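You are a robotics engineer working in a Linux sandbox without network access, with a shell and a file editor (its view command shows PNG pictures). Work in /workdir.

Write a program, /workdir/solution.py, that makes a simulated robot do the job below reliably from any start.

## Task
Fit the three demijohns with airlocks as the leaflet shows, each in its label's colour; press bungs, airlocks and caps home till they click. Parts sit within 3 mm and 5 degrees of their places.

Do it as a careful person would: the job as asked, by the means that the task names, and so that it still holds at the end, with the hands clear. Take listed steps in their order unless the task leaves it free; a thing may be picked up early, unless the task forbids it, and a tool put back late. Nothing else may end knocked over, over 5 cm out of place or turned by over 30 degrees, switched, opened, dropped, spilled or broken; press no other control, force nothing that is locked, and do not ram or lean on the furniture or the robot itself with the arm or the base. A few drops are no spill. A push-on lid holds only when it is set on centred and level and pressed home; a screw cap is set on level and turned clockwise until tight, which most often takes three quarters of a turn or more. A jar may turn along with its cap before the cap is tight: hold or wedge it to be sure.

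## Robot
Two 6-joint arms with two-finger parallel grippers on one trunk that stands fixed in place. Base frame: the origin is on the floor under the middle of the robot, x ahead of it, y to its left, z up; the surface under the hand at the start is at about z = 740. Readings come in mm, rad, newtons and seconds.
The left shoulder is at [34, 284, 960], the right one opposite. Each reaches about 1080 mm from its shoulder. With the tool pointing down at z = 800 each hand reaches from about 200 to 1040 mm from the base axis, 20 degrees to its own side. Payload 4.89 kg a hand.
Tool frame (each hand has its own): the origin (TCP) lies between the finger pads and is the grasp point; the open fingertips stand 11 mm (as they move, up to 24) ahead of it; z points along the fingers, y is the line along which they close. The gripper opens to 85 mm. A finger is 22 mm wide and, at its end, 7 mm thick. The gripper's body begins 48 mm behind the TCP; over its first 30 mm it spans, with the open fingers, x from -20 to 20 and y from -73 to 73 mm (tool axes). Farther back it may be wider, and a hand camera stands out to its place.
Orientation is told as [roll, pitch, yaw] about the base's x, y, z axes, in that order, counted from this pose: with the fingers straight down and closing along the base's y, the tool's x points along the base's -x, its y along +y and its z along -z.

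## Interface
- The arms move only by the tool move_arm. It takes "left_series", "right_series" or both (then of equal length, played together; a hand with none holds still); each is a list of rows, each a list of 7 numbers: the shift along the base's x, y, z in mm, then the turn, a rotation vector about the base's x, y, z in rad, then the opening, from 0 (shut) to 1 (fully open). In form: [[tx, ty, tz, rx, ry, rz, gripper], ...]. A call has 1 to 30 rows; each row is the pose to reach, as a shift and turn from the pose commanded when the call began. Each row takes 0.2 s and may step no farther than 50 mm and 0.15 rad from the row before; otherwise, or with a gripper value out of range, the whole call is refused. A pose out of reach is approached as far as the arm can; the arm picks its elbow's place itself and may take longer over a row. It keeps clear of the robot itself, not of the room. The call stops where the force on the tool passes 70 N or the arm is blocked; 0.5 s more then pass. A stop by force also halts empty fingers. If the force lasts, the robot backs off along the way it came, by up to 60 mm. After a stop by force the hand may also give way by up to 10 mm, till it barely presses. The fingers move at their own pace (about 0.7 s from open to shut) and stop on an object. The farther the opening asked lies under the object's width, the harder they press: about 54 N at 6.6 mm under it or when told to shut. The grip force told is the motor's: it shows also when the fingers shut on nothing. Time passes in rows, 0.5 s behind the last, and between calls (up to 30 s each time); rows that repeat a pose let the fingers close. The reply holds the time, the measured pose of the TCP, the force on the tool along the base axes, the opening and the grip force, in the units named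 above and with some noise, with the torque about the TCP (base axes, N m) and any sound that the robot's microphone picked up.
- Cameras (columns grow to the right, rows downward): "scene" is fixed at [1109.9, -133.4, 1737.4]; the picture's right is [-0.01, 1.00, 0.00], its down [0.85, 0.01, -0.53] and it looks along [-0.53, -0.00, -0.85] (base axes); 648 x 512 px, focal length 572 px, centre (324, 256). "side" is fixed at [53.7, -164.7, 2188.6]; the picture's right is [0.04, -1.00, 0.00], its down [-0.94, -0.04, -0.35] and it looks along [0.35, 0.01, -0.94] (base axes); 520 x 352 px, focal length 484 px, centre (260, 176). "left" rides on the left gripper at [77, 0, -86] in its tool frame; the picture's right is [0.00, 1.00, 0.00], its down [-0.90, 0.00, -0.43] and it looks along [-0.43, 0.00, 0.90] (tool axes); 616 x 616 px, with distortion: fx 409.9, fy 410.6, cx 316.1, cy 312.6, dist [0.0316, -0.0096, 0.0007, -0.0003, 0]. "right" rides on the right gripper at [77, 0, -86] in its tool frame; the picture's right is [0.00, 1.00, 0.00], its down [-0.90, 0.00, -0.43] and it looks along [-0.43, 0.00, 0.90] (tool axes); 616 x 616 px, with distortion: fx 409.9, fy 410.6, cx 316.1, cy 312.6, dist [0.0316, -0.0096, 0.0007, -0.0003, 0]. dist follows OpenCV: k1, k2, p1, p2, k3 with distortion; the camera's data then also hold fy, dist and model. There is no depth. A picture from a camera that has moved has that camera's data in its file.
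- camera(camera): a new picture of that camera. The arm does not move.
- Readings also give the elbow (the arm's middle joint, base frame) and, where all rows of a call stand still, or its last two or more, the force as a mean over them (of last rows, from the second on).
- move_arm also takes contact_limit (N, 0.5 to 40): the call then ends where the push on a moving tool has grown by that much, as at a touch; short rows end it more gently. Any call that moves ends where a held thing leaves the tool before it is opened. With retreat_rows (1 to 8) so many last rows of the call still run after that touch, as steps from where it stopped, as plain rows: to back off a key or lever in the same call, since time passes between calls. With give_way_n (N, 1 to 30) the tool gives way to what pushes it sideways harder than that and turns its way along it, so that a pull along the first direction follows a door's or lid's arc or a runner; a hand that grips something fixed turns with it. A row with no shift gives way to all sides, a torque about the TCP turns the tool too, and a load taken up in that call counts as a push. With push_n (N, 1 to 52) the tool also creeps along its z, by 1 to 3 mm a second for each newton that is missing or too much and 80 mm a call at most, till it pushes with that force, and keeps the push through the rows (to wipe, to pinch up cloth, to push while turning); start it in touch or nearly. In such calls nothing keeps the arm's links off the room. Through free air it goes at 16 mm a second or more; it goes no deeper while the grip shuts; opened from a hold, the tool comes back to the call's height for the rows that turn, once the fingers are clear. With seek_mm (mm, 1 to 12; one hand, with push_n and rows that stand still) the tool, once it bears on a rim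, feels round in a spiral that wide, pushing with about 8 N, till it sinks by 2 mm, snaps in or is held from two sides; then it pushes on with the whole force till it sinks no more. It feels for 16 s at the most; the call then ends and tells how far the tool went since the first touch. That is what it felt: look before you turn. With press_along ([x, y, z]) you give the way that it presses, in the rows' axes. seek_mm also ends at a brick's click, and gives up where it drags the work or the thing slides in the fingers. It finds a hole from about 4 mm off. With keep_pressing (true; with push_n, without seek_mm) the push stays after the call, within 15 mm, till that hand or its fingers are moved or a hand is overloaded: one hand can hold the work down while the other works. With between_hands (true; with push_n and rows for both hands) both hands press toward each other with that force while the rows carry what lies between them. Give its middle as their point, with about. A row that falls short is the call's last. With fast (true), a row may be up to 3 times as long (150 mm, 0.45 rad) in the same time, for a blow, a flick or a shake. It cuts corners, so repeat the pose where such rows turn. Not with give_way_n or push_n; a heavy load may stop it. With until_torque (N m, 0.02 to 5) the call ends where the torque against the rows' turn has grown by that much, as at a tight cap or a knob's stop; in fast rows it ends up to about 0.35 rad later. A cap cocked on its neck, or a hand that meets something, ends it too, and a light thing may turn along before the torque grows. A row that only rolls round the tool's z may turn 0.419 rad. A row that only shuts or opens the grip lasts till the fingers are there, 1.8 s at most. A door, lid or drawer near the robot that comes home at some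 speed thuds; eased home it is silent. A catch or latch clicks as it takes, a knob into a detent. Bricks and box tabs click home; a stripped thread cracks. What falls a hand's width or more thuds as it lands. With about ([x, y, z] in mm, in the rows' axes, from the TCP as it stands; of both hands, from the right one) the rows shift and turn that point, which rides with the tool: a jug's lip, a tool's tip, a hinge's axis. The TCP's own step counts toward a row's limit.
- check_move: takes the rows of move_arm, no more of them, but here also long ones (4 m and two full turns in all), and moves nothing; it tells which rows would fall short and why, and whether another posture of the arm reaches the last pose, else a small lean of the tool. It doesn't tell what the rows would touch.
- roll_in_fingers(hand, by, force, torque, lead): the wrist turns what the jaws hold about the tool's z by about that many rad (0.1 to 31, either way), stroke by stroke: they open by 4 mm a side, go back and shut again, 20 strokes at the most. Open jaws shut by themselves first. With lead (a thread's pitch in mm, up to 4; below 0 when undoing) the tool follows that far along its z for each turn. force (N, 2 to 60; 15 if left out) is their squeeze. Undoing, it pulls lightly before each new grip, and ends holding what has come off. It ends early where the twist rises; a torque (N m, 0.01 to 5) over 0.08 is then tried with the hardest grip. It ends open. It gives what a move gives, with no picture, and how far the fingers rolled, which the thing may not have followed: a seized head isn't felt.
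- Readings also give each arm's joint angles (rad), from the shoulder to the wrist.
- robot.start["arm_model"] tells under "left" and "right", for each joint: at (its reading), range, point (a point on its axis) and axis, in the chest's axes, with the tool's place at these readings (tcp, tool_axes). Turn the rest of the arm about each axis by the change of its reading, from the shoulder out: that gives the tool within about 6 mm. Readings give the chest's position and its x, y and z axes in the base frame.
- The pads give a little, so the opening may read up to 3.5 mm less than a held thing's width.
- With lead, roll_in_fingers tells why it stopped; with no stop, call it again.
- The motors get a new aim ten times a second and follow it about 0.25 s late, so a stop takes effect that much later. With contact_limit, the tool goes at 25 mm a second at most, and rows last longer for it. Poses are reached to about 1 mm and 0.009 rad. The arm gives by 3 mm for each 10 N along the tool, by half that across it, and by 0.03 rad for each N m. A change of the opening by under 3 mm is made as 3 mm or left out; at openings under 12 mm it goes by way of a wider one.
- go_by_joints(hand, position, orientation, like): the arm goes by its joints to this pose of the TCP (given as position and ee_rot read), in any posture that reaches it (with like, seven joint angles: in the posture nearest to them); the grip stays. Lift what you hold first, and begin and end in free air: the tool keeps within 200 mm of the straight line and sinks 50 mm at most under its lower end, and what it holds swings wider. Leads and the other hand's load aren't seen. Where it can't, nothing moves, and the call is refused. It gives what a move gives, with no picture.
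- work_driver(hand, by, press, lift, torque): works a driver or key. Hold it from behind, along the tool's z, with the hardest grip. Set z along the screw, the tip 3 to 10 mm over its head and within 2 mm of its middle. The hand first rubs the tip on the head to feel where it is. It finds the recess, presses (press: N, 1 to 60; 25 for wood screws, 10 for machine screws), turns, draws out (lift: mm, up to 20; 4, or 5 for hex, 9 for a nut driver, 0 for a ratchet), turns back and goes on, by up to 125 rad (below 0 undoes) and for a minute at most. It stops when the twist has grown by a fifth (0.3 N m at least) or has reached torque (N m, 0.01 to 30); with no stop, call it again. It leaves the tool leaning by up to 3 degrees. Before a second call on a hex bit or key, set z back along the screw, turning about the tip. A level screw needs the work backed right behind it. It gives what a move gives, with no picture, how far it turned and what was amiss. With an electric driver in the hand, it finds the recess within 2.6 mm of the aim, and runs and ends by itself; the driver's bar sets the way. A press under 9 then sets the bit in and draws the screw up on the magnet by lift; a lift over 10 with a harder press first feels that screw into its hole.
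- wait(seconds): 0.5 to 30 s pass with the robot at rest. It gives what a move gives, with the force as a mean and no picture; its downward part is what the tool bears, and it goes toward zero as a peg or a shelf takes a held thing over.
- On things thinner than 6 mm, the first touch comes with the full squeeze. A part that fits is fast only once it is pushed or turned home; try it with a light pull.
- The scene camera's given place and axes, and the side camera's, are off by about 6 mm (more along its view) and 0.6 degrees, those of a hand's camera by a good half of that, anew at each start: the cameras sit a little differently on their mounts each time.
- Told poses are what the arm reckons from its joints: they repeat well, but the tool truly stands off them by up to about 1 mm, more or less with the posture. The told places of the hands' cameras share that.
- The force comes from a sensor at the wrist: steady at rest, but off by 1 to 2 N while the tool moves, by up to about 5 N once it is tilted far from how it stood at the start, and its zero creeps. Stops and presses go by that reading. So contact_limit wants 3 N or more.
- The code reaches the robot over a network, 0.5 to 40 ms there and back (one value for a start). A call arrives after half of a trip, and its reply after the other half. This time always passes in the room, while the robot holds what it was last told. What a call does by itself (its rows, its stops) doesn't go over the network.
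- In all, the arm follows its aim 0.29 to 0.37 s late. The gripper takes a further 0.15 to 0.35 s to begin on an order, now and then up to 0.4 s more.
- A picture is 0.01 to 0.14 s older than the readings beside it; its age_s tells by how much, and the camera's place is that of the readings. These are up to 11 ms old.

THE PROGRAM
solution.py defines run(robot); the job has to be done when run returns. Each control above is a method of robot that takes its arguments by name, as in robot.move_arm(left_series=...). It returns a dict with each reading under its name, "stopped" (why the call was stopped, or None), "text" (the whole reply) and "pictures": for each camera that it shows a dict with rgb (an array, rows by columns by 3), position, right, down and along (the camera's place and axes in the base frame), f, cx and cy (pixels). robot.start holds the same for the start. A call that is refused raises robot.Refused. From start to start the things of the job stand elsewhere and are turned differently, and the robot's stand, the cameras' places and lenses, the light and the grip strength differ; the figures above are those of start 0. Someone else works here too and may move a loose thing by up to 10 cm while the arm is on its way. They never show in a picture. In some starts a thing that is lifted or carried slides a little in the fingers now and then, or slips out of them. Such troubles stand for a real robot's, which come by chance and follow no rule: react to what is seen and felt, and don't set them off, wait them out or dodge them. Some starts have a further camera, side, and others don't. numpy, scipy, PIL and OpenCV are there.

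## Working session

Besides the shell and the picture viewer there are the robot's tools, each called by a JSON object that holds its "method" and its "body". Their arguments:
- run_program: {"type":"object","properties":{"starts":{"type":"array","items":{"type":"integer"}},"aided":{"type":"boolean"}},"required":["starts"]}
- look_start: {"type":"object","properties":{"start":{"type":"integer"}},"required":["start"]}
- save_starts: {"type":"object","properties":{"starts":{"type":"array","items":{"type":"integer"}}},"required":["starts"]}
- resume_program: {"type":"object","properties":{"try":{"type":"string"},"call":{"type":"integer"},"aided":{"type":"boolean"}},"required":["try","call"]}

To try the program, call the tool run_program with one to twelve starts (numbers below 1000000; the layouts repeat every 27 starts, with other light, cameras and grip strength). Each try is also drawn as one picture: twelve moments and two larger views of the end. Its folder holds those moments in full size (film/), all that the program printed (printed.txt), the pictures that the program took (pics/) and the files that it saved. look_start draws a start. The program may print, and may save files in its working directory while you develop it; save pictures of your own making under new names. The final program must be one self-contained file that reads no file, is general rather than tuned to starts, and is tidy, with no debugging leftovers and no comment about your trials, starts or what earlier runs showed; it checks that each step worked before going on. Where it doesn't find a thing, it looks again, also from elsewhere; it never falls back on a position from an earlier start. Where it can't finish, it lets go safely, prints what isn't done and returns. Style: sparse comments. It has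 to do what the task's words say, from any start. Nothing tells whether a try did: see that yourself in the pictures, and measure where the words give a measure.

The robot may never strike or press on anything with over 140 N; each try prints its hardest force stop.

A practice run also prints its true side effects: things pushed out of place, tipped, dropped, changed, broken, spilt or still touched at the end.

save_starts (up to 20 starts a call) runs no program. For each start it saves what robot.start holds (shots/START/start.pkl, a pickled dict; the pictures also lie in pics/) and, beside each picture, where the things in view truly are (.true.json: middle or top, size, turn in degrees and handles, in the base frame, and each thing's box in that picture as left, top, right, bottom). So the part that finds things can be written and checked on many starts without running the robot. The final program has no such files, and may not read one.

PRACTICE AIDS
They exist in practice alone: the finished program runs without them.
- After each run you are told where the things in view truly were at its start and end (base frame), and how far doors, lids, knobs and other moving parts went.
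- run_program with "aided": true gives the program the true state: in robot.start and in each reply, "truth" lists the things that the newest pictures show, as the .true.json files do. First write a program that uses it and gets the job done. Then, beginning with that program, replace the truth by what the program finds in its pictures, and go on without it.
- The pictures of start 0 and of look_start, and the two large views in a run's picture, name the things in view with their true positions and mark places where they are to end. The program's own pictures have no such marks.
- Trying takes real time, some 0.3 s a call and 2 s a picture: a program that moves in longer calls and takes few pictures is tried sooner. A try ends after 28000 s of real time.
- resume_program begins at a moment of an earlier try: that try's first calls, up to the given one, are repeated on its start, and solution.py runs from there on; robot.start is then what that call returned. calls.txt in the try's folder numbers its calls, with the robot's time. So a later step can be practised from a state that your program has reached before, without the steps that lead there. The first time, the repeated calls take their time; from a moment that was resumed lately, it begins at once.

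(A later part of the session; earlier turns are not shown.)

```bash
cd /workdir; cat src/c_hand.py src/d_scene.py
```

```text
# ---------------------------------------------------------------- one arm with its gripper and camera

class Hand:
    def __init__(self, robot, side):
        start = robot.start
        self.robot, self.side = robot, side
        self.arm = Kinematics(start['arm_model'][side], np.array(start['chest position']))
        self.read(start)
        data = start['pictures'][side]
        eye, axes = told_pose(data)
        self.mount = ((eye - self.place) @ self.axes, self.axes.T @ axes)
        self.balance = white_balance(data['rgb'])
        self.correction = np.zeros(6)
        self.first_picture = Picture(data, self, self.opening)
        self.parked = self.posture    # where the arm stands while the other one works
        self.asked = min(self.opening, WIDEST)
        self.held = None    # a part, in the tool frame
        self.clicked = False

    def read(self, reply):
        self.place = np.array(reply[f'{self.side}_position'], float)
        self.axes = Rotation.from_euler('xyz', reply[f'{self.side}_ee_rot']).as_matrix() @ DOWN
        self.opening = reply[f'{self.side}_grip_width']
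        self.grip = reply[f'{self.side}_finger_force']

    @property
    def posture(self):
        return self.arm.inverse(self.place, self.axes)[0]

    @property
    def load(self):
        return self.held.carried_to(self.place, self.axes)

    def grips(self):
        return self.grip > 4

    def picture(self):
        return Picture(self.robot.camera(camera=self.side)['pictures'][self.side], self, self.opening)

    def play(self, poses, **options):
        """Goes through (place, axes) poses; tells whether a touch ended the move."""
        while poses:
            rows = [np.concatenate([place - self.place, turn_between(self.axes, axes), [self.asked / WIDEST]])
                    for place, axes in poses[:30]]
            rows = list(itertools.takewhile(lambda row: norm(row[3:6]) < 2.2, rows))
            try:
                reply = self.robot.move_arm(**{f'{self.side}_series': np.array(rows).tolist()}, **options)
            except self.robot.Refused as refusal:
                raise Setback(f'a move was refused: {refusal}') from None
            self.read(reply)
            self.clicked |= bool(re.search(r'heard:.*(snap|click)', reply['text']))
            if self.held and not self.grips():
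                raise Setback(f'the {self.held} is not in the fingers')
            stopped = reply['stopped'] or ''
            if 'as was asked' in stopped:
                return True
            if 'left the tool' in stopped and not self.held:    # the fingertips have come off what they pressed
                poses = poses[np.argmin([norm(place - self.place) for place, _ in poses]):]
                continue
            if stopped:
                raise Setback(stopped.split(';')[0])
            if 'push_n' not in options and norm(self.place - poses[len(rows) - 1][0]) > 8:
                raise Setback(f'the {self.side} hand fell short')
            poses = poses[len(rows):]
        return False

    def straight(self, places, axes=None, step=30.0):
        """Poses along straight lines through the places; the tool turns on the first."""
        axes = self.axes if axes is None else axes
        poses, spin = [], turn_between(axes, self.axes)
        for start, end in zip([self.place, *places], places):
            count = int(max(norm(end - start) / step, norm(spin) / 0.1)) + 1
            poses += [(end + left * (start - end), turn(left * spin) @ axes) for left in np.arange(count)[::-1] / count]
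            spin = 0 * spin
        return poses

    def glide(self, places, axes=None, step=30.0):
        poses = self.straight(places, axes, step)
        self.play(poses + poses[-1:])

    def creep(self, places, axes=None, step=30.0, limit=7.0):
        """Moves slowly and stops at a touch; tells whether there was one."""
        return self.play(self.straight(places, axes, step), contact_limit=limit)

    def settle(self, place, axes):
        for _ in range(2):
            if norm((place - self.place)[:2]) < 0.6 and norm(turn_between(self.axes, axes)) < 0.02:
                break
            self.glide([place], axes, step=4.0)

    def open_to(self, width):
        self.asked = float(np.clip(width, 0, WIDEST))
        self.play([(self.place, self.axes)])

    def push_down(self, force, **options):
        with suppress(Setback):    # however a push ends, the click and the height tell how it went
            self.play([(self.place, self.axes)] * 5, push_n=force, press_along=[0, 0, -1], **options)
            self.play([(self.place, self.axes)] * 5, push_n=4, press_along=[0, 0, -1])


# ---------------------------------------------------------------- what stands where

class Room:
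    """A map of the table: where it is bare, and what stands on it besides the things of the job.

    Walls rise at its far and right edges. The leaflet leans back, wooden things are low, and
    whatever else is not seen to be bare counts as tall.
    """
    STEP = 5.0
    ELBOW_ROOM = 540.0    # no wall is nearer to the robot's side than this

    def __init__(self):
        self.cells = table_grid(np.arange(250, 1450, self.STEP), np.arange(-1100, 850, self.STEP))
        self.bare = np.zeros(self.cells.shape[:2], bool)
        self.votes = np.zeros(self.bare.shape + (3,), np.float32)

    def take_in(self, picture, stand, parts, screens):
        clear = picture.clear_of(screens)
        ground = picture.table | picture.silhouette([s for part in parts for s in part.solids()], 8)
        layers = np.dstack([ground, clear, picture.masks['wood'], picture.masks['white']]) & clear[..., None]
        seen = sample(layers.astype(np.float32), picture.project(self.cells))
        seen *= (norm(self.cells - picture.eye) < 780)[..., None]
        self.bare |= seen[..., 0] > 0.5
        if stand:
            self.bare |= stand.hull().distance(self.cells) < 20
        self.votes += seen[..., 1:]
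        self.outline()

    def outline(self):
        rows, columns = (np.flatnonzero(counts >= share * counts.max())
                         for counts, share in ((self.bare.sum(1), 0.2), (self.bare.sum(0), 0.4)))
        self.far = self.cells[rows[-1], 0, 0] - 10
        self.right = min(self.cells[0, columns[0], 1] + 5, -self.ELBOW_ROOM)
        on_table = np.zeros_like(self.bare)
        on_table[rows[0]:rows[-1], columns[0]:columns[-1]] = True
        taken = on_table & ~morph(self.bare, cv2.MORPH_CLOSE, 2)
        wood, white = (taken & (self.votes[..., i] > 0.45 * self.votes[..., 0]) for i in (1, 2))
        wood = morph(morph(wood, cv2.MORPH_CLOSE, 2), cv2.MORPH_OPEN, 1)
        labels, count = ndimage.label(morph(morph(white, cv2.MORPH_CLOSE, 5), cv2.MORPH_OPEN, 4))
        leaflet = np.maximum.accumulate(labels == 1 + np.argmax(np.bincount(labels.ravel(), minlength=2)[1:]))
        self.leaflet_front = self.cells[leaflet, 0].min(initial=self.far)
        tall = morph(taken & ~wood & ~leaflet, cv2.MORPH_OPEN, 4)
        self.fields = np.dstack([cv2.distanceTransform((~mask).astype(np.uint8), cv2.DIST_L2, 5).clip(0, 1e3) - 0.5
                                 for mask in (wood, leaflet, tall, taken | ~on_table)]) * self.STEP

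    def lookup(self, points):
        index = np.clip(np.rint((points[..., :2] - self.cells[0, 0, :2]) / self.STEP).astype(int),
                        0, np.array(self.bare.shape) - 1)
        return self.fields[index[..., 0], index[..., 1]]

    def gap(self, points):
        x, y, height = points[..., 0], points[..., 1], points[..., 2] - TABLE
        over_leaflet = np.maximum((height - 10 - 1.3 * (x - self.leaflet_front)) / 1.64, height - 250)
        things = np.maximum(self.lookup(points)[..., :3], np.stack([height - 32, over_leaflet, height - 170], -1))
        things = np.maximum(things.min(-1), self.cells[0, 0, 0] - x)
        return np.minimum(things, np.minimum(self.far - x, y - self.right))


class Way(NamedTuple):
    """A straight-sided approach, from a safe hover down to a goal."""
    hand: Hand
    axes: np.ndarray
    places: list
    opening: float
    held: Part
    fits: bool = False    # whether the part can be fitted from this grasp


def turned_onto(source, target, steps=24):
    """Tool axes that point a direction of the tool frame along the target, all round it."""
    def frame(axis, side):
        side = unit(side - axis * (side @ axis))
        return np.stack([axis, side, np.cross(axis, side)], 1)
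    level = np.cross(Z, target) if abs(target[2]) < 0.9 else Y
    return turn(np.outer(np.arange(steps) * 2 * np.pi / steps, target)) @ frame(target, level) @ frame(source, Y).T


def leaning(angle):
    """The axis of a part in the tool frame; at 0 its top points to the wrist."""
    return np.array([-np.sin(angle), 0.0, -np.cos(angle)])


def pad_reach(part, direction, opening):
    """How far the pads stand out from the TCP in a direction of the tool frame."""
    tip = fingertip(2 * part.shape.radius)
    return (11 * abs(direction[0]) + (opening / 2 + 7) * abs(direction[1])
            + max(tip * direction[2], (tip - 38) * direction[2]))


def bites(shape, centres, axis):
    """How far within the pads' outline each mm of a part's widest stretch lies, for centres in the tool frame."""
    wide = np.concatenate([np.arange(low + 0.5, high) for outer, _, low, high in shape.tubes if outer > shape.radius - 1])
    x, _, z = centres.T[..., None] + np.outer(axis, wide - shape.length / 2)[:, None]
    return np.minimum(11 - abs(x), 18 - abs(z - fingertip(2 * shape.radius) + 18))


def best_hold(part, axis, opening, floors):
    """The part between the pads, in the tool frame, or None.

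    floors are (direction, distance): the pads may not reach farther that way from its middle.
    """
    shape = part.shape
    tip = fingertip(2 * shape.radius)
    centres = table_grid(np.arange(-20.0, 21), tip + np.arange(-24, 30, 0.5)).reshape(-1, 3)[:, [0, 2, 1]] * [1, 0, 1]
    for direction, distance in floors:
        centres = centres[pad_reach(part, direction, opening) - centres @ direction <= distance]
    if not len(centres):
        return None
    depths = bites(shape, centres, axis)
    best = np.argmax(np.clip(depths / 7, 0, 1).sum(1) - 0.04 * abs(centres[:, 0]) - 0.03 * abs(centres[:, 2] - tip + 10))
    return replace(part, centre=centres[best], axis=axis) if depths[best].max() > 3.4 else None


def skew(held):
    """How far a part is turned in the fingers from the way it is best fitted."""
    return angle_between(held.axis, leaning(np.radians(75) if held.kind == 'airlock' else 0))


def fit_for_seat(held):
    """Whether a part lies in the fingers so that it can be fitted."""
    shape = held.shape
    reach = pad_reach(held, -held.axis, 0) + held.centre @ held.axis + shape.length / 2
    return reach < shape.depth + 4 and skew(held) < 0.6


def rests_flat_next(part):
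    """A part that stands on its head is laid flat first, and then stood up."""
    return part.kind == 'airlock' or part.axis[2] < -0.7


class Scene:
    """Keeps track of all things, and finds collision-free ways among them."""
    WIDE, CLOSE = 18.0, 3.0    # least clearance when travelling and when creeping
    WARY = 100.0               # the stand is loose, so travel keeps this much farther from its sides

    def __init__(self, hands):
        self.hands = hands
        self.room = Room()
        self.stand = None
        self.loose = []
        self.strays = set()  # names of parts that have fallen or were not as expected
        self.shunned = []    # ways that have ended in a setback

    def wanted(self):
        fitted = self.stand.fitted if self.stand else ()
        kinds = {c: [k for k in STEPS if k != 'float' and (c, k) not in fitted] for c in COLOURS}
        return {**kinds, 'white': ['float']}

    def take_in(self, picture, load=None):
        screens = (self.stand.solids() if self.stand else []) + (load.solids() if load else [])
        found = picture.parts[:] = find_parts(picture, screens, self.wanted(), self.loose, self.strays)
        kept = []
        for old in self.loose:
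            rivals = [new for new in found if new.overlaps(old) or old.overlaps(new)]
            others = [s for part in self.loose + found if norm(part.centre - old.centre) > 30 for s in part.solids()]
            share = colour_share(picture, old, screens + others)
            if share is not None and share < 0.15 or any(new.score > old.score - 0.08 for new in rivals):
                continue
            kept.append(old)
            found = [new for new in found if new not in rivals]
        self.loose = kept + found
        if picture.eye[2] > TABLE + 200 and picture.table.mean() > 0.05:
            self.room.take_in(picture, self.stand, found, screens)

    def gap(self, points, ignore=None, wary=False):
        """Distance of points from everything but the table top and the robot."""
        result = self.room.gap(points)
        if self.stand:
            distance = self.stand.hull(self.WARY * wary).distance(points)
            near = distance < 70
            if near.any() and not wary:
                distance[near] = np.min([s.distance(points[near]) for s in self.stand.solids()], axis=0)
            result = np.minimum(result, distance)
        low = points[..., 2] < TABLE + 110
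        if low.any():
            cloud, distance = points[low], result[low]
            bounds = Box((cloud.max(0) + cloud.min(0)) / 2, np.eye(3), np.ptp(cloud, axis=0) / 2)
            for part in self.loose:
                if part is not ignore and bounds.distance(part.centre) < 110:
                    for solid in part.solids()[:3]:
                        distance = np.minimum(distance, solid.distance(cloud))
            result[low] = distance
        return result

    def clearance(self, hand, places, axes, opening, held=None, ignore=None, wary=False, tips=True):
        """The least gap round the arm and what it holds, for each pose; below 0 out of reach."""
        axes = np.broadcast_to(axes, (len(places), 3, 3))
        posture, ok = hand.arm.inverse(places, axes)
        result = np.full(len(places), -1e3)
        if not ok.any():
            return result
        places, axes, balls, radii = hand.arm.forward(posture[ok])
        fingertips, body = gripper_points(round(opening), 22.0 if wary else 10.0)
        cloud = [body] + [fingertips] * tips + [s.corners()[::2] for s in (held.solids() if held else [])]
        points = np.concatenate([balls, places[:, None] + np.concatenate(cloud) @ np.swapaxes(axes, 1, 2)], 1)
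        over_table = points[..., 2] - TABLE
        if not wary:
            over_table[:, len(radii) + len(body):] = np.inf
        gaps = np.minimum(self.gap(points, ignore, wary), over_table)
        gaps[:, :len(radii)] -= radii
        result[ok] = np.minimum(gaps.min(1), self.apart(hand, posture[ok]) - self.WIDE)
        return result

    def other(self, hand):
        return self.hands[1 - self.hands.index(hand)]

    def apart(self, hand, postures):
        """The gap to the other arm where that is parked, for each posture."""
        def balls(arm, posture):
            place, frame, centres, radii = arm.forward(posture)
            gripper = (place - 55 * frame[..., 2])[..., None, :]
            return np.concatenate([centres[..., ::2, :], gripper], -2), np.append(radii[::2] + 10, 110)
        ours, radii = balls(hand.arm, postures)
        theirs, _ = balls(self.other(hand).arm, self.other(hand).parked)
        return (norm(ours[:, :, None] - theirs) - radii[:, None] - radii).min((1, 2))

    def route(self, hand, place, axes, opening):
        """Poses that take the hand to a pose through free air."""
        def between(a, b, step, spin):
            for count in itertools.count(max(1, int(abs(b - a).max() / spin))):
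                places, frames = hand.arm.forward(np.linspace(a, b, count + 1))[:2]
                if (norm(np.diff(places, axis=0)).max() < step
                        and norm(turn_between(frames[:-1], frames[1:])).max() < spin):
                    return places[1:], frames[1:]

        def clearance(places, frames):
            return self.clearance(hand, places, frames, opening, hand.held, wary=True)

        start, goal = hand.posture, hand.arm.inverse(place, axes)[0]
        places, frames = hand.arm.forward(np.linspace(start, goal, 3))[:2]
        vias = [(p + Z * rise - back * unit((p - hand.arm.base) * [1, 1, 0]), f) for p, f in zip(places, frames)
                for rise in (0, 60, 130, 220) for back in (0, 110, 240) if rise or back]
        places, frames = (np.array(column) for column in zip(*vias))
        free = clearance(places, frames) > self.WIDE
        nodes = np.vstack([start, goal, hand.arm.inverse(places[free], frames[free])[0]])
        spots = hand.arm.forward(nodes)[0]
        costs = 4 + norm(spots[:, None] - spots) / 45 + abs(nodes[:, None] - nodes).max(-1) / 0.24
        at_start = clearance(hand.place[None], hand.axes[None])[0]
        checked = set()
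        while True:
            length, before = dijkstra(costs, indices=0, return_predecessors=True)
            if not np.isfinite(length[1]):
                raise Setback(f'no free way for the {hand.side} hand')
            chain = [1]
            while chain[0]:
                chain.insert(0, before[chain[0]])
            for a, b in zip(chain, chain[1:]):
                least = self.WIDE - 3 if a else np.clip(at_start - 2, 0, self.WIDE - 3)
                if (a, b) not in checked and clearance(*between(nodes[a], nodes[b], 25, 0.13)).min() < least:
                    costs[a, b] = np.inf
                    break
                checked.add((a, b))
            else:
                poses = []
                for a, b in zip(chain, chain[1:]):
                    poses += zip(*between(nodes[a], nodes[b], 44, 0.13))
                    poses += poses[-1:]
                return poses

    def way_down(self, hand, place, axes, opening, held, rise, run, ignore=None, tips=True):
        """A way to a place: it ends with a drop by rise, after a straight run of about that length or more."""
        knee = place + Z * rise
        drop = np.linspace(place, knee, 4)
        if self.clearance(hand, drop, axes, opening, ignore=ignore, tips=tips).min() < self.CLOSE:
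            return None
        back = -axes[:, 2]
        for direction in [back] + [unit(back + Z), Z] * bool(back[2] < 0.99):
            lengths = np.arange(10.0, 340, 10)
            places = knee + np.outer(lengths, direction)
            safe = np.flatnonzero(self.clearance(hand, places, axes, opening, held, wary=True) > self.WIDE)
            if len(safe):
                end = safe[np.argmin(abs(lengths[safe] - run))]
                if self.clearance(hand, places[:end + 1], axes, opening, held, ignore).min() > self.CLOSE:
                    return Way(hand, axes, [places[end], knee, place], opening, held)
        return None

    def ranked(self, hand, places, frames, opening, ignore=None, tips=True, least=CLOSE):
        """The cost of each pose that is free, with its index."""
        gaps = np.concatenate([self.clearance(hand, places[i:i + 100], frames[i:i + 100], opening,
                                              ignore=ignore, tips=tips) for i in range(0, len(places), 100)])
        postures = hand.arm.inverse(places, frames)[0]
        costs = (0.2 * np.maximum(18 - gaps, 0) ** 2 + 20 * np.maximum(0.6 - postures[:, 2], 0) + 6 * abs(postures[:, 4])
                 + 2 * norm(postures - hand.posture) + 3 * (norm(turn_between(hand.axes, frames)) > 0.1))
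        for way in self.shunned:
            again = (way.hand is hand) * (norm(places - way.places[-1]) < 40)
            costs += again * (6 + 24 * (norm(turn_between(way.axes, frames)) < 0.4))
        return sorted((costs[i], i) for i in np.flatnonzero(gaps > least))

    def way_to_seat(self, hand, held, seat, opening, carrying=True):
        frames = turned_onto(held.axis, Z)
        places = seat.centre - frames @ held.centre
        row = self.stand.axes[:, 1]
        options = [(cost - 4 * frames[i, :, 1] @ row, i)
                   for cost, i in self.ranked(hand, places, frames, opening, tips=False)]
        for _, i in sorted(options)[:12]:
            way = self.way_down(hand, places[i], frames[i], opening, held if carrying else None,
                                seat.shape.poised, 50, tips=False)
            if way:
                return way._replace(held=held)
        return None

    def way_to_press(self, seat, first):
        """With the fingertips on top of a part, or with their lower corners if the tool must lean."""
        for lean, hand in itertools.product(np.radians([0, 15, -15, 30, -30]), (first, self.other(first))):
            axis = leaning(lean)
            touch = np.array([11 * np.sign(lean), 0, fingertip(PRESSING)])
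            way = self.way_to_seat(hand, replace(seat, centre=touch - axis * seat.shape.length / 2, axis=axis),
                                   seat, PRESSING, carrying=False)
            if way:
                return way
        return None

    def open_spots(self, hands, origin, ignore):
        """Free places on the table that all these hands reach, best first."""
        spots = self.room.cells[::5, ::5].reshape(-1, 3)
        space = np.minimum(self.gap(spots + Z * 10, ignore), self.room.lookup(spots)[:, 3])
        away = np.array([norm((spots - hand.arm.base)[:, :2]) for hand in hands])
        merit = (np.minimum(space, 95) + 0.4 * np.minimum(self.stand.hull().distance(spots), 160)
                 - 0.03 * norm(spots - origin) - 0.1 * abs(away - 580).max(0))
        usable = (space > 55) & (away.min(0) > 400) & (away.max(0) < 850) & (spots[:, 1] > self.room.right + 230)
        while usable.any():
            spot = spots[usable][np.argmax(merit[usable])]
            usable &= norm(spots - spot) > 70
            yield spot

    def way_to_table(self, hand, held, flat, fitter, origin, ignore=None):
        """A way to set a part down, upright or flat, where the fitting hand can take it."""
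        opening = 2 * held.shape.radius + 12
        for spot in itertools.islice(self.open_spots({hand, fitter}, origin, ignore), 8):
            outward = bearing(spot - fitter.arm.base)
            goals = [heading(outward + a) for a in np.radians([0, 45, -45, 90, -90])] if flat else [Z]
            frames = np.concatenate([turned_onto(held.axis, axis) for axis in goals])
            frames = frames[(frames[:, 2, 2] < -0.45) & (abs(frames[:, 2, 1]) < 0.3)]
            if not len(frames):
                return None
            places = replace(held, axis=goals[0]).resting_at(spot).centre - frames @ held.centre
            options = [(cost + 40 * abs(frames[i, 2, 1]), i) for cost, i in self.ranked(hand, places, frames, opening, ignore)]
            for _, i in sorted(options)[:4]:
                way = self.way_down(hand, places[i], frames[i], opening, held, 30, 50, ignore)
                if way:
                    return way
        return None

    def fitter(self, seat):
        """The hand that reaches a seat best."""
        return min(self.hands, key=lambda hand: norm((seat.centre - hand.arm.base)[:2]))

    def grasps(self, part, floor, thorough):
        """Free grasps of a part, cheapest first, as (hand, place, axes, opening, held).

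        floor gives, for the part's axis in the tool frame, the limit to the pads where it is set down.
        """
        options = []
        steps, plays, least = (72, (9,), self.CLOSE) if thorough else (24, (14, 9), 7)
        for play in plays:
            opening = 2 * part.shape.radius + play
            holds, known = [], {}
            for lean in np.arange(steps) * 2 * np.pi / steps:
                axis = leaning(lean)
                for axes in turned_onto(axis, part.axis, steps):
                    key = (lean, *np.round(axes[2], 2))
                    if axes[2, 2] < -0.62 and key not in known:
                        floors = [(-axes[2], part.centre[2] - TABLE - 1.5), floor(axis)]
                        known[key] = best_hold(part, axis, opening, floors)
                    if known.get(key):
                        holds.append((part.centre - axes @ known[key].centre, axes, known[key]))
            if holds:
                places, frames, helds = (np.array(column) for column in zip(*holds))
                extra = 30 * np.arccos(np.minimum(-frames[:, 2, 2], 1)) + 30 * abs(frames[:, 2, 1]) + 14 - play
                extra += [60 * min(skew(held), 0.6) * (part.kind == 'airlock')
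                          + 8 * max(6 - bites(part.shape, held.centre[None], held.axis).max(), 0) for held in helds]
                options += [(cost + extra[i], (hand, places[i], frames[i], opening, helds[i])) for hand in self.hands
                            for cost, i in self.ranked(hand, places, frames, opening, part, least=least)]
        return [grasp for _, grasp in sorted(options, key=lambda option: option[0])]

    def first_grasp(self, part, floor, onward, thorough):
        """The best way to take a part such that onward(hand, held) finds a way to go on with it."""
        goes_on, tried = {}, Counter()
        for hand, place, axes, opening, held in self.grasps(part, floor, thorough):
            key = (hand, *np.round(held.axis, 2))
            if key not in goes_on:
                goes_on[key] = onward(hand, held)
            if goes_on[key] and tried[key] < 8:
                tried[key] += 1
                way = self.way_down(hand, place, axes, opening, held, 35, 70, part)
                if way or sum(tried.values()) > 60:
                    return way
        return None

    def stays_free(self, part):
        """Whether a part can still be taken with ease once all stacks have their full height."""
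        later = copy(self)
        later.stand = self.stand.with_parts(itertools.product(COLOURS, STEPS))
        later.loose = [part]
        floor = part.shape.depth - part.shape.length / 2
        return bool(later.first_grasp(part, lambda axis: (-axis, floor), lambda hand, held: True, False))

    def way_to_grasp(self, part, seat, to_fit=True):
        """A grasp from which the part can be fitted, else one from which it can be laid in a better place."""
        shape, flat = part.shape, rests_flat_next(part)

        def over_seat(axis):
            return -axis, shape.depth - shape.length / 2

        def over_table(axis):
            return (unit(Z - axis * axis[2]), shape.radius - 1.5) if flat else (-axis, shape.length / 2 - 1.5)

        def to_seat(hand, held):
            return fit_for_seat(held) and self.way_to_seat(hand, held, seat, 2 * shape.radius + 10)

        def to_table(hand, held):
            return self.way_to_table(hand, held, flat, self.fitter(seat), part.centre, part)

        aims = [(over_seat, to_seat)] * (to_fit and not part.upset) + [(over_table, to_table)]
        for thorough, (floor, onward) in itertools.product((False, True), aims):
            way = self.first_grasp(part, floor, onward, thorough)
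            if way:
                return way._replace(fits=onward is to_seat)
        return None
```

```bash
cd /workdir; sed -n 1,330p src/e_job.py
```

```text
# ---------------------------------------------------------------- the job

class Job:
    TRIES = 9

    def __init__(self, robot):
        self.hands = [Hand(robot, side) for side in ('right', 'left')]
        self.scene = Scene(self.hands)
        self.busy = self.hands[0]  # the hand at work; the other one is parked
        self.album = []           # pictures for the calibration; None once that is done
        self.last_place = {}      # where each part was last seen or held
        self.confirmed = False    # whether a search has just found the stand where it was thought to be
        self.latest = None        # the picture of the last look
        self.last_way = None
        self.done = set()

    # ------------------------------------------------------------ getting about

    def park(self, hand):
        outward = np.sign(hand.arm.base[1])
        for angle in outward * np.array([0.45, 0.3, 0.15, 0, -0.15, -0.3, -0.45]):
            place, axes = hand.arm.base + 380 * heading(angle) + Z * 200, turn(Z * angle) @ DOWN
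            if self.scene.clearance(hand, place[None], axes, WIDEST, wary=True)[0] > 2 * Scene.WIDE:
                if norm(place - hand.place) > 10:
                    hand.play(self.scene.route(hand, place, axes, hand.asked))
                break
        hand.parked = hand.posture

    def travel(self, hand, place, axes, opening):
        if hand is not self.busy:
            self.park(self.scene.other(hand))
            self.busy = hand
        poses = self.scene.route(hand, place, axes, hand.asked if hand.held else opening)
        if not hand.held:
            hand.asked = min(opening, WIDEST)
            poses = [(hand.place, hand.axes)] * 4 * int(hand.opening > opening + 8) + poses
        hand.play(poses)

    def back_off(self, hand):
        """From among things up into free air."""
        scene, lengths = self.scene, np.arange(0.0, 330, 10)
        inward = unit((hand.arm.base - hand.place) * [1, 1, 0])
        best = (-np.inf, None)
        for direction in (Z, -hand.axes[:, 2], unit(Z - hand.axes[:, 2]), unit(Z + 0.3 * inward), unit(Z + inward)):
            places = hand.place + np.outer(lengths, direction)
            safe = scene.clearance(hand, places, hand.axes, hand.opening, hand.held, wary=True) > Scene.WIDE
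            if safe[0]:
                return
            if safe.any():
                end = np.argmax(safe) + 1
                merit = np.minimum(scene.clearance(hand, places[1:end], hand.axes, hand.opening), 10)
                merit = merit.min() + 0.3 * merit.mean() + 2 * direction[2]
                best = max(best, (merit, places[end - 1]), key=lambda option: option[0])
        hand.creep([hand.place + Z * 80 if best[1] is None else best[1]], limit=25)

    def arrive(self, plan):
        """Goes to the hover of the way that plan gives, and looks, till the way stands as planned."""
        looked = None
        for _ in range(6):
            way = self.last_way = plan()
            hand = way.hand
            if (hand is looked and norm(way.places[0] - hand.place) < 25
                    and norm(turn_between(hand.axes, way.axes)) < 0.15):
                if not hand.held:
                    hand.asked = way.opening
                hand.glide(way.places[:1], way.axes, step=10)
                return way
            self.travel(hand, way.places[0], way.axes, way.opening)
            looked = hand if self.look(hand) else None
        raise Setback('things keep changing')

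    def withdraw(self, way):
        hand = way.hand
        hand.play(hand.straight([np.append(hand.place[:2], way.places[1][2])], step=12))
        hand.glide([way.places[0]], way.axes, step=25)

    # ------------------------------------------------------------ looking

    def digest(self, picture):
        """Takes in what a picture shows; tells whether the stand is where it was."""
        scene, hand = self.scene, picture.hand
        if hand.held:
            self.check_hold(picture)
        load = hand.held and hand.held.carried_to(picture.tool_place, picture.tool_axes)
        if scene.stand:
            fit = track_stand(picture, scene.stand, scene.stand.centre, load.solids() if load else [],
                              5.0 if self.album is None else 14.0)
            note('stand', picture, fit)
            if fit.count > 80 and fit.support < 0.5:
                if not self.confirmed or fit.support < 0.3:
                    return False
            elif fit.count > 250:
                scene.stand = fit.thing
        scene.take_in(picture, load)
        return True

    def look(self, hand):
        """Tells whether the hand has stayed in place; it leaves it to find a stand that has moved."""
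        picture = self.latest = hand.picture()
        if self.album is not None:
            self.album.append(picture.afresh())
        stayed = self.digest(picture)
        if not stayed:
            self.locate_stand(hand)
        return stayed

    def views(self, hands, spots, screens):
        """High poses within reach, each with the spots that it shows."""
        grid = table_grid(np.arange(400, 901, 100), np.arange(-650, 451, 100)).reshape(-1, 3) + Z * 350
        places, frames = (np.array(column) for column in zip(*itertools.product(grid, turned_onto(-Z, Z, 8))))
        views = []
        for hand in hands:
            sample_picture = hand.first_picture
            usable = np.pad(sample_picture.clear_of([])[20:-20, 20:-20], 20)
            usable = morph(usable, cv2.MORPH_ERODE, 12).astype(np.float32)
            within = hand.arm.inverse(places, frames)[1]
            for place, axes in zip(places[within], frames[within]):
                eye = place + axes @ hand.mount[0]
                alike = sample_picture.tool_place + (spots - place) @ axes @ sample_picture.tool_axes.T
                shown = (sample(usable, sample_picture.project(alike)[None])[0] > 0.5) & (norm(spots - eye) < 620)
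                views.append((hand, place, axes, shown & ~hidden(spots, eye, screens)))
        return views

    def go_to_view(self, views, weights):
        """Moves to the view that shows the most weight, and takes it off the list; gives it, or None."""
        def merit(view):
            hand, place, axes, shown = view
            effort = norm(place - hand.place) / 4000 + norm(turn_between(hand.axes, axes)) / 20
            return weights[shown].sum() * (1 - effort - 0.25 * (hand is not self.busy))
        views.sort(key=merit)
        while views and weights[views[-1][3]].sum() >= 1:
            hand, place, axes, _ = view = views.pop()
            if self.scene.clearance(hand, place[None], axes, WIDEST, hand.held, wary=True)[0] > Scene.WIDE:
                self.travel(hand, place, axes, WIDEST)
                return view
        return None

    def stand_in(self, pictures):
        rough, old = find_stand(pictures), self.scene.stand
        if rough is None or old and rough.colours != old.colours:
            return None
        rough = rough.with_parts(old.fitted if old else ())
        fits = [track_stand(picture, rough, rough.centre, reach=14) for picture in pictures]
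        fit = max(fits, key=lambda f: f.support * f.count)
        note('found', pictures[0], fit)
        return fit.thing if fit.support > 0.4 and fit.count > 200 else None

    def locate_stand(self, hand=None):
        old = self.scene.stand
        middle, span = (old.centre, 260) if old else (np.array([700.0, 0, TABLE]), 500)
        spots = middle + Z * 30 + table_grid([-130, -55, 20], np.linspace(-span, span, 13)).reshape(-1, 3) * [1, 1, 0]
        views = [view for view in self.views([hand] if hand else self.hands, spots, []) if view[1][0] < middle[0] - 60]
        weights = np.ones(len(spots))
        for _ in range(6):
            view = self.go_to_view(views, weights)
            if view is None:
                break
            picture = view[0].picture()
            stand = self.stand_in([picture])
            if stand:
                self.confirmed = bool(old) and norm(stand.centre - old.centre) < 4
                self.scene.stand = stand
                self.digest(picture)
                return
            weights[view[3]] *= 0.6
        raise Setback('the stand is not to be seen')

    def search(self, found, near=None):
        """Looks over the table, view by view, till found() or till nothing is left to see."""
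        scene = self.scene
        spots = scene.room.cells[::6, ::6].reshape(-1, 3) + Z * 12
        spots = spots[scene.stand.hull().distance(spots) > 12]
        views = self.views([self.busy] if self.busy.held else self.hands, spots, [scene.stand.hull(6)])
        unseen = np.ones(len(spots))
        focus = 1 if near is None else 0.2 + 3 * np.exp(-(norm((spots - near)[:, :2]) / 130) ** 2)
        for count in range(24):
            bare = morph(scene.room.bare, cv2.MORPH_DILATE, 12)
            index = np.rint((spots[:, :2] - scene.room.cells[0, 0, :2]) / Room.STEP).astype(int)
            weights = unseen * focus * bare[index[:, 0], index[:, 1]]
            if found(max(weights[view[3]].sum() for view in views)):
                return True
            view = self.go_to_view(views, weights)
            if view is None:
                return False
            if self.look(view[0]):
                unseen[view[3]] *= 0.04
        return found(0)

    def calibrate_camera(self, hand):
        """Views one part from all round, which shows how the camera truly sits on its mount."""
        scene = self.scene
        marks = sorted((part for part in scene.loose if not part.lying and part.score > 0.85),
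                       key=lambda part: abs(norm((part.centre - hand.arm.base)[:2]) - 560)
                       - min(scene.stand.hull().distance(part.centre), part.centre[1] - scene.room.right - 100, 220))
        for mark, angle in itertools.product(marks[:1], (-2.1, -0.7, 0.7, 2.1)):
            axes = turn(Z * (bearing(mark.centre - hand.arm.base) + angle)) @ DOWN
            places = mark.centre + np.outer(np.arange(110, 330, 20), Z)
            free = scene.clearance(hand, places, axes, WIDEST, wary=True) > Scene.WIDE
            if free.any():
                self.travel(hand, places[np.argmax(free)], axes, WIDEST)
                self.look(hand)
        sightings = [(picture, part) for picture in self.album if picture.hand is hand
                     for part in picture.parts if part.score > 0.85 and not part.lying]
        hand.correction, miss = calibrate(sightings)
        note('calibrated', hand, len(sightings), miss)

    def survey(self):
        scene = self.scene
        pictures = [hand.first_picture for hand in self.hands]
        scene.stand = self.stand_in(pictures)
        for picture in pictures:
            scene.take_in(picture)
        self.album += [picture.afresh() for picture in pictures]
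        for hand in self.hands:
            self.park(hand)
        if not scene.stand:
            self.locate_stand()
        self.search(lambda gain: gain < 12 or gain < 40 and not self.missing())
        for hand in sorted(self.hands, key=lambda hand: hand is not self.busy):
            self.calibrate_camera(hand)
        scene.room = Room()
        for picture in self.album:
            self.digest(picture.afresh())
        self.album = None

    def candidates(self, seat):
        return sorted((part for part in self.scene.loose if str(part) == str(seat)), key=lambda part: -part.score)

    def missing(self):
        stand = self.scene.stand
        seats = [str(stand.seat(kind, colour)) for kind in STEPS for colour in COLOURS
                 if (colour, kind) not in stand.fitted]
        return Counter(seats) - Counter(str(part) for part in self.scene.loose if part.score > 0.8)

    # ------------------------------------------------------------ taking and laying down

    def check_hold(self, picture):
        """Measures how the part lies in the fingers."""
        hand = picture.hand
        place, axes = picture.tool_place, picture.tool_axes
        pivot = place + axes[:, 2] * (fingertip(hand.opening) - 8)
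        load, closing = hand.held.carried_to(place, axes), axes[:, 1]
        across = np.cross(closing, load.axis) * (4 if load.kind == 'airlock' else 0.3)
        shifts = [twist(load.axis * 5), twist(across), twist(closing * 0.6)]
        slid = fit_edges(picture, load, pivot, shifts)
        turned = fit_edges(picture, load, pivot, shifts + [twist(spin=closing * 0.1)])
        fit = turned if turned.support > slid.support + 0.05 else slid
        note('hold', picture, fit)
        if fit.support > 0.35:
            hand.held = fit.thing.seen_from(place, axes)

    def take(self, part, seat, to_fit=True):
        """Picks a part up; gives the way by which it did."""
        scene = self.scene

        def plan():
            nonlocal part
            near = [p for p in self.candidates(seat) if norm(p.centre - part.centre) < 130]
            if not near:
                raise Setback(f'the {seat} is not where it was')
            part = min(near, key=lambda p: norm(p.centre - part.centre))
            self.last_place[str(part)] = part.centre
            way = scene.way_to_grasp(part, seat, to_fit)
            if not way:
                raise Blocked(part)
            return way

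        way = self.arrive(plan)
        hand = way.hand
        note('grasp', way, part)
        if hand.creep(way.places[1:]):
            raise Setback(f'something is in the way of the {part}')
        picture = hand.picture()
        others = scene.stand.solids()
        fit = refine_resting(picture, part, others)
        share = colour_share(picture, fit.thing, others)
        note('at grasp', picture, fit, share)
        scene.loose.remove(part)
        if fit.support < 0.35 or share is not None and share < 0.25:
            raise Setback(f'the {part} is not between the fingers')
        seen = right_way_round(picture, fit.thing, others)
        if seen.axis @ part.axis < 0:
            scene.loose.append(seen)
            raise Setback(f'the {part} lies the other way round')
        shift = (fit.thing.centre - way.axes @ way.held.centre - hand.place) * [1, 1, 0]
        if norm(shift) > 1.5:
            hand.creep([hand.place + shift], step=3)
        held = fit.thing.seen_from(hand.place, hand.axes)
        hand.held = replace(held, centre=held.centre * [1, 0, 1], axis=unit(held.axis * [1, 0, 1]))
        hand.open_to(2 * part.shape.radius - part.shape.squeeze)
        if hand.opening > 2 * part.shape.radius + 4:
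            hand.held = None
            hand.open_to(way.opening)
            raise Setback(f'what the fingers meet is too wide for the {part}')
        self.withdraw(way)
        return way

    def lay_down(self, hand, seat, flat):
        def plan():
            for goal in (flat, True):
                way = self.scene.way_to_table(hand, hand.held, goal, self.scene.fitter(seat), hand.place)
                if way:
                    return way
            raise Setback(f'no place to lay the {seat} down')

        way = self.arrive(plan)
        note('lay', way)
        if hand.creep([way.places[1], way.places[2] + Z * 6]):
            raise Setback('something is in the way on the table')
        hand.creep([way.places[2] - Z * 2], step=2, limit=4)
        self.scene.loose.append(replace(hand.load, score=0.75))
        hand.held = None
        hand.open_to(way.opening)
        self.withdraw(way)
        self.look(hand)

    def shift(self, part):
        """Moves a part to an open spot."""
        seat = self.scene.stand.seat(part.kind, COLOURS[1] if part.kind == 'float' else part.colour)
        way = self.take(part, seat, to_fit=False)
        self.lay_down(way.hand, seat, rests_flat_next(part))

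    def clear_the_back(self):
        """Brings forward the parts that the growing stacks would put out of reach."""
        scene = self.scene
        for part in list(scene.loose):
            if part.kind != 'collar' and scene.stand.hull().distance(part.centre) < 200 and not scene.stays_free(part):
                note('back', part)
```

```bash
cd /workdir; sed -n 330,600p src/e_job.py; cat src/z_dev.py
```

```text
                note('back', part)
                try:
                    self.shift(part)
                except Setback as setback:
                    self.recover(setback)
                    self.let_go()

    def make_room(self, part):
        """Moves the nearest neighbour of a part away, or has a closer look if there is none to move."""
        for other in sorted(self.scene.loose, key=lambda p: norm(p.centre - part.centre)):
            if 1 < norm(other.centre - part.centre) < 120:
                with suppress(Blocked):
                    return self.shift(other)
        looks = itertools.count()
        self.search(lambda gain: next(looks) > 1, part.centre)
        raise Setback(f'there is no free grasp of the {part}')

    def let_go(self):
        """Sets down what is held; tells whether the hand is empty."""
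        hand = self.busy
        return self.persist(lambda: self.lay_down(hand, hand.load, hand.held.kind == 'airlock'), lambda: not hand.held)

    # ------------------------------------------------------------ fitting

    def aim(self, hand, kind, colour):
        """Looks at the held part and its seat; gives the tool's pose with the part home."""
        picture = hand.picture()
        self.check_hold(picture)
        load = hand.held.carried_to(picture.tool_place, picture.tool_axes)
        stand = replace(self.scene.stand, focus=colour)
        motions = [twist(X * 5), twist(Y * 5)] + [twist(Z * 2.5)] * (kind == 'airlock')
        fit = fit_edges(picture, stand, stand.centre, motions, load.solids())
        note('mouth', picture, fit)
        if fit.support < (0.25 if self.confirmed else 0.4):
            raise Astray(f'the {colour} demijohn is not where it was')
        tilt = np.cross(load.axis, Z)
        axes = turn(tilt * (norm(tilt) > 0.025)) @ picture.tool_axes
        return fit.thing.seat(kind, colour).centre - axes @ hand.held.centre, axes

    def insert(self, hand, kind, colour):
        scene, shape = self.scene, KINDS[kind]
        opening = 2 * shape.radius + 10

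        def plan():
            way = fit_for_seat(hand.held) and scene.way_to_seat(hand, hand.held, scene.stand.seat(kind, colour), opening)
            if not way:
                raise Awkward()
            return way

        way = self.arrive(plan)
        note('seat', way)
        if hand.creep(way.places[1:2]):
            raise Setback(f'something is in the way over the {colour} demijohn')
        for attempt in range(4):
            if self.engage(hand, kind, colour, attempt):
                break
        else:
            raise Setback(f'the {hand.held} does not go in')
        scene.stand = scene.stand.with_parts([(colour, kind)])
        self.confirmed = False
        if hand.clicked:
            self.done.add((colour, kind))
        hand.held = None
        hand.open_to(opening)
        self.withdraw(way)
        if not shape.push and is_seated(hand.picture(), scene.stand, kind, colour):
            self.done.add((colour, kind))

    def engage(self, hand, kind, colour, attempt):
        """Lowers the held part onto its seat and pushes it; lifts it again unless it has gone in."""
        shape = KINDS[kind]
        home, axes = self.aim(hand, kind, colour)
        if norm((home - hand.place)[:2]) > 3 or norm(turn_between(hand.axes, axes)) > 0.06:
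            hand.settle(home + Z * shape.poised, axes)
            home, axes = self.aim(hand, kind, colour)
        hand.settle(home + Z * (shape.poised - 3), axes)
        note('aimed', hand, home)
        hand.clicked = False
        touched = hand.creep([home - Z * 5], axes, step=2.5, limit=4)
        proud = hand.place[2] - home[2]
        note('descended', hand, touched, proud, shape.travel)
        if not touched and not hand.clicked:
            raise Astray(f'the {hand.held} finds no seat')
        if shape.push and not hand.clicked and proud < shape.travel + 4:
            if attempt or proud > shape.entered:
                hand.push_down(shape.push, seek_mm=4)
            else:
                hand.push_down(shape.push)
            proud = hand.place[2] - home[2]
            note('pushed', hand, proud)
        if hand.clicked or proud < shape.proud:
            return True
        hand.glide([home + Z * shape.poised], axes, step=5)
        return False

    def hover_over(self, kind, colour):
        def plan():
            way = self.scene.way_to_press(self.scene.stand.seat(kind, colour), self.busy)
            if not way:
                raise Setback(f'no way to the {colour} {kind}')
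            return way

        return self.arrive(plan)

    def stands_straight(self, colour):
        """Looks whether a finished stack has its cap over the middle of its demijohn."""
        try:
            self.hover_over('cap', colour)
        except Setback as setback:
            self.recover(setback)
            return False
        stand = self.scene.stand
        stacks = [solid for c, kind in stand.fitted for solid in stand.seat(kind, c).solids()]
        bare = track_stand(self.latest, replace(stand, fitted=frozenset()), stand.centre, stacks, 2.0)
        seat = bare.thing.seat('cap', colour)
        fit = fit_edges(self.latest, seat, seat.centre, [twist(X * 6), twist(Y * 6)])
        note('straight', self.latest, fit, bare, seat)
        return fit.support > 0.4 and norm(fit.thing.centre - seat.centre) < 2

    def confirm(self, kind, colour):
        """Looks whether a part is on its seat, and presses it home with the fingertips if it is to click."""
        scene = self.scene
        way = self.hover_over(kind, colour)
        hand, seat = way.hand, scene.stand.seat(kind, colour)
        if seat.shape.push:
            hand.clicked = False
            if hand.creep(way.places[1:2]):
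                raise Setback(f'something is in the way over the {colour} demijohn')
            there = hand.creep([way.places[2] - Z * 4], step=3, limit=4)
            note('touched', hand, there, hand.place[2] - way.places[2][2])
            if there:
                hand.push_down(52)
            home = hand.clicked or there and hand.place[2] - way.places[2][2] < 2.5
            note('pressed', hand, hand.place[2] - way.places[2][2])
        else:
            there = home = is_seated(hand.picture(), scene.stand, kind, colour)
        if home:
            self.done.add((colour, kind))
        elif not there:
            scene.stand = scene.stand.without(kind, colour)
        if seat.shape.push:
            self.withdraw(way)
        if not home:
            raise Setback(f'the {seat} is not home')

    def fetch(self, kind, colour):
        """Gets the part for a seat into a hand, by way of the table where one grasp won't do."""
        scene = self.scene
        seat = scene.stand.seat(kind, colour)
        if not self.candidates(seat):
            self.search(lambda gain: self.candidates(seat), self.last_place.get(str(seat)))
        parts = self.candidates(seat)
        if not parts:    # it may have fallen onto its seat
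            scene.stand = scene.stand.with_parts([(colour, kind)])
            raise Setback(f'the {seat} is not on the table')
        part = min(parts, key=lambda p: norm(p.centre - seat.centre) - 2000 * min(p.score, 0.8))
        try:
            way = self.take(part, seat)
        except Blocked as blocked:
            return self.make_room(*blocked.args)
        if not way.fits:
            self.lay_down(way.hand, seat, rests_flat_next(part))

    def advance(self, kind, colour):
        """Takes the next step towards having this part fitted."""
        seat = self.scene.stand.seat(kind, colour)
        hand = self.busy
        if hand.held and str(hand.held) != str(seat):
            self.let_go()
        elif hand.held:
            try:
                self.insert(hand, kind, colour)
            except Awkward:
                self.lay_down(hand, seat, kind == 'airlock')
        elif (colour, kind) in self.scene.stand.fitted:
            self.confirm(kind, colour)
        else:
            self.fetch(kind, colour)

    def recover(self, setback):
        print(f'Trying again: {setback}')
        hand = self.busy
        self.scene.shunned += [self.last_way] * bool(self.last_way)
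        self.last_way = None
        if hand.held and not hand.grips():
            self.last_place[str(hand.held)] = hand.load.centre
            hand.held = None
        with suppress(Setback):
            self.back_off(hand)
            if isinstance(setback, Astray):
                self.locate_stand(hand)
            else:
                self.look(hand)

    def persist(self, step, finished):
        """Repeats a step till the work is finished; tells whether it is."""
        setbacks = 0
        for _ in range(4 * self.TRIES):
            if finished() or setbacks == self.TRIES:
                break
            try:
                step()
            except Setback as setback:
                setbacks += 1
                self.recover(setback)
        return finished()

    def complete(self, kind, colour):
        note('step', kind, colour)
        self.scene.shunned.clear()
        self.done.discard((colour, kind))
        return self.persist(lambda: self.advance(kind, colour), lambda: (colour, kind) in self.done)

    def work(self):
        if not self.persist(self.survey, lambda: self.album is None):
            return
        colours = self.scene.stand.colours
        for kind in STEPS:
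            if kind in ('collar', 'airlock'):
                self.clear_the_back()
            if not all(self.complete(kind, colour) for colour in colours):
                return
        for _ in range(2):
            leaning_stacks = [colour for colour in colours if not self.stands_straight(colour)]
            if not leaning_stacks or not all(self.complete('cap', colour) for colour in leaning_stacks):
                return

    def finish(self):
        hand = self.busy
        if not self.let_go():
            with suppress(Setback):
                hand.creep([np.append(hand.place[:2], TABLE)], limit=4)
            with suppress(Setback):
                hand.held = None
                hand.open_to(WIDEST)
        for hand in self.hands:
            with suppress(Setback):
                self.back_off(hand)
                self.park(hand)
        left = [f'{colour} {kind}' for kind in STEPS for colour in COLOURS if (colour, kind) not in self.done]
        print('Not done: ' + ', '.join(left) if left else 'All three demijohns are fitted.')


def run(robot):
    job = Job(robot)
    job.work()
    job.finish()


# ---------------------------------------------------------------- DEV
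import pickle, time, traceback
np.set_printoptions(precision=1, suppress=True, linewidth=200)
DROPS = 1
class Spy:
    def __init__(s, robot):
        s.robot, s.start, s.Refused = robot, robot.start, robot.Refused
        s.calls = s.pics = 0; s.truth = {}; s.clock = 0; s.last = robot.start; s.log = open('log.txt', 'w'); s.T = robot.start.get('truth'); s.t0 = time.time(); s.inside = 0
        s.tape('start', {}, robot.start)
    def say(s, *a):
        print(f'[{s.calls} p{s.pics} {s.clock:.0f}s]', *a, file=s.log, flush=True)
    def sabotage(s, kw):
        if not DROPS or not JOB.busy.held or len(kw) > 1: return False
        if not hasattr(s, 'rng'):
            s.rng = np.random.default_rng(int(abs(s.start['left_position'][0] * 1000 + s.start['right_position'][1] * 10)) + DROPS)
            s.plan = {int(i): int(s.rng.integers(0, 4)) for i in s.rng.choice(15, 4, replace=False)}
        n = len(JOB.scene.stand.fitted); (key, rows), = kw.items()
        if n not in s.plan or len(rows) < 3 or np.abs(np.array(rows)[-1, :3]).max() < 20: return False
        s.plan[n] -= 1 + (JOB.last_way.places[-1][2] > 850 and len(rows) > 6 and norm(JOB.last_way.places[0] - JOB.busy.place) > 60) * 9
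        if s.plan[n] >= 0: return False
        del s.plan[n]
        i = int(s.rng.integers(0, len(rows) - 1)); w = (2 * JOB.busy.held.shape.radius + 14) / 85
        tail = (rows[i:i + 5] + rows[-1:] * 5)[:5]
        kw[key] = (rows[:i] + [r[:6] + [w] for r in tail + tail[-1:] * 2])[:30]
        s.say('DROP', JOB.busy.held, 'row', i, 'of', len(rows), 'at', JOB.busy.place + rows[min(i + 2, len(rows) - 1)][:3])
        return True
    def move_arm(s, **kw):
        s.sabotage(kw)
        t = time.time(); r = s.robot.move_arm(**kw); s.inside += time.time() - t; s.calls += 1; s.clock = r['clock']; s.last = r
        s.tape('move', kw, r)
        extra = [l for l in r['text'].split('\n') if not l.startswith(('left', 'right', 'chest', 'clock', 'truth', 'stops so far', 'hardest press'))]
        if extra: s.say('   .', ' | '.join(extra)[:230])
        return r
    def camera(s, **kw):
        t = time.time(); r = s.robot.camera(**kw); s.inside += time.time() - t; s.calls += 1; s.pics += 1; s.T = r.get('truth')
        s.tape('camera', kw, r)
        return r
    def tape(s, what, kw, r):
        r = dict(r); r['pictures'] = {k: {a: b for a, b in v.items() if a != 'rgb'} for k, v in r.get('pictures', {}).items()}
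        with open('tape.pkl', 'ab') as f: pickle.dump((what, kw, r), f)
SPY = JOB = None
def true_of(part):
    if not SPY.T: return None
    c = [t for t in SPY.T if t['name'].endswith(part.kind) and (part.kind == 'float' or t['name'].startswith(part.colour))]
    return min(c, key=lambda t: norm(t['centre'] - part.centre)) if c else None
def vs(part):
    t = true_of(part)
    return '' if t is None else f"err {part.centre - t['centre']} tilt {np.degrees(angle_between(part.axis, Z)):.0f}/{t['tilt']}"
def vs_stand(st):
    t = [t for t in SPY.T or [] if 'stand' in t['name']]
    return f"{st.centre[:2]} {np.degrees(st.yaw):.1f}" + (f" err {(st.centre - t[0]['centre'])[:2]} {np.degrees(st.yaw) - t[0]['yaw'] - 90:.1f}" if t else '')
def keep(tag, picture, thing):
    h = picture.hand
    state = dict(tag=tag, data={k: v for k, v in picture.data.items() if k != 'rgb'}, side=h.side, opening=picture.opening, mount=h.mount, balance=h.balance, correction=h.correction,
                 thing=dict(vars(thing)), held=h.held and dict(vars(h.held)), stand=JOB.scene.stand and dict(vars(JOB.scene.stand)), loose=[dict(vars(p)) for p in JOB.scene.loose], truth=SPY.T, pic=SPY.pics)
    with open('states.pkl', 'ab') as f: pickle.dump(state, f)
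def note(tag, *a):
    say = SPY.say
    if tag in ('stand', 'found', 'mouth'):
        keep(tag, a[0], a[1].thing)
        if a[1].count > 20: say(tag, a[0].hand.side, f'{a[1].support:.2f}/{a[1].count}', vs_stand(a[1].thing))
    elif tag == 'hold':
        p, f = a; keep(tag, p, f.thing); h = f.thing.seen_from(p.tool_place, p.tool_axes); o = p.hand.held
        say(tag, f'{f.support:.2f}/{f.count}', 'moved', h.centre - o.centre, f'{np.degrees(np.cross(o.axis, h.axis)[1]):.1f}deg', vs(f.thing), 'w', p.hand.opening, p.hand.grip)
    elif tag == 'at grasp':
        p, f, share = a; keep(tag, p, f.thing); say(tag, f'{f.support:.2f}/{f.count}', share and round(share, 2), f.thing.centre, vs(f.thing))
    elif tag in ('grasp', 'seat', 'lay'):
        w = a[0]; g = JOB.scene.clearance(w.hand, w.places[-1][None], w.axes, w.opening, ignore=a[1] if len(a) > 1 else None, tips=tag != 'seat')[0]
        say(tag, w.hand.side, w.places[-1], 'hover', w.places[0] - w.places[-1], 'z', w.axes[:, 2] * 10, 'x', w.axes[:, 0] * 10, f'gap {g:.0f}', 'held', w.held.centre, 'fits' * w.fits, vs(a[1]) if len(a) > 1 else '')
    elif tag == 'relief':
        p, part, r = a; t = true_of(part)
        if r is not None:
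            keep(tag, p, part)
            if r > 0.03 or part.upset or t and t['tilt'] > 20: say(tag, part, f'{r:.3f}', f'dist {norm(p.eye - part.centre):.0f}', vs(part))
    elif tag == 'straight':
        p, f, bare, seat = a; keep(tag, p, f.thing); t = true_of(seat); ts = [t for t in SPY.T or [] if 'stand' in t['name']]
        say(tag, seat, f'{f.support:.2f}/{f.count}', 'off', f.thing.centre - seat.centre, f'bare {bare.support:.2f}/{bare.count}', vs_stand(bare.thing), vs(f.thing))
    elif tag == 'calibrated':
        say(tag, a[0].side, a[0].correction[:3], np.degrees(a[0].correction[3:]) * 10, a[1:])
    elif tag == 'aimed':
        say(tag, 'off', (a[0].place - a[1]))
    elif tag in ('descended', 'pushed', 'touched', 'pressed'):
        h = a[0]; say(tag, *[round(float(v), 1) for v in a[1:]], 'click' * h.clicked, 'F', SPY.last[h.side + '_ft_force'], 'w', h.opening, h.grip)
    elif tag == 'step':
        if a == (STEPS[0], JOB.scene.stand.colours[0]):
            r = JOB.scene.room; say('room far', r.far, 'right', r.right, 'leaflet', r.leaflet_front, 'missing', dict(JOB.missing()))
            for p in JOB.scene.loose: say('    ', p, p.centre, round(p.score, 2), 'UPSET' * p.upset)
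            im = np.dstack([r.fields[..., i] < 0 for i in range(3)]).astype('u1') * 200 + r.bare[..., None].astype('u1') * 55
            cv2.imwrite('room.png', cv2.resize(im, None, fx=2, fy=2, interpolation=0))
        say('=====', *a, f'real {time.time() - SPY.t0:.0f} in robot {SPY.inside:.0f}')
    else:
        say(tag, *a)
_print = print
def print(*a, **kw):
    if 'file' not in kw and SPY: SPY.say('!!!', *a)
    _print(*a, **kw)
def run(robot):
    global SPY, JOB
    SPY = Spy(robot)
    JOB = Job(SPY)
    try:
        JOB.work()
        JOB.finish()
    except Exception:
        print(traceback.format_exc(limit=-3)[-900:])
    print(f'calls {SPY.calls} pics {SPY.pics} clock {SPY.clock:.0f} real {time.time() - SPY.t0:.0f} in robot {SPY.inside:.0f}')
```

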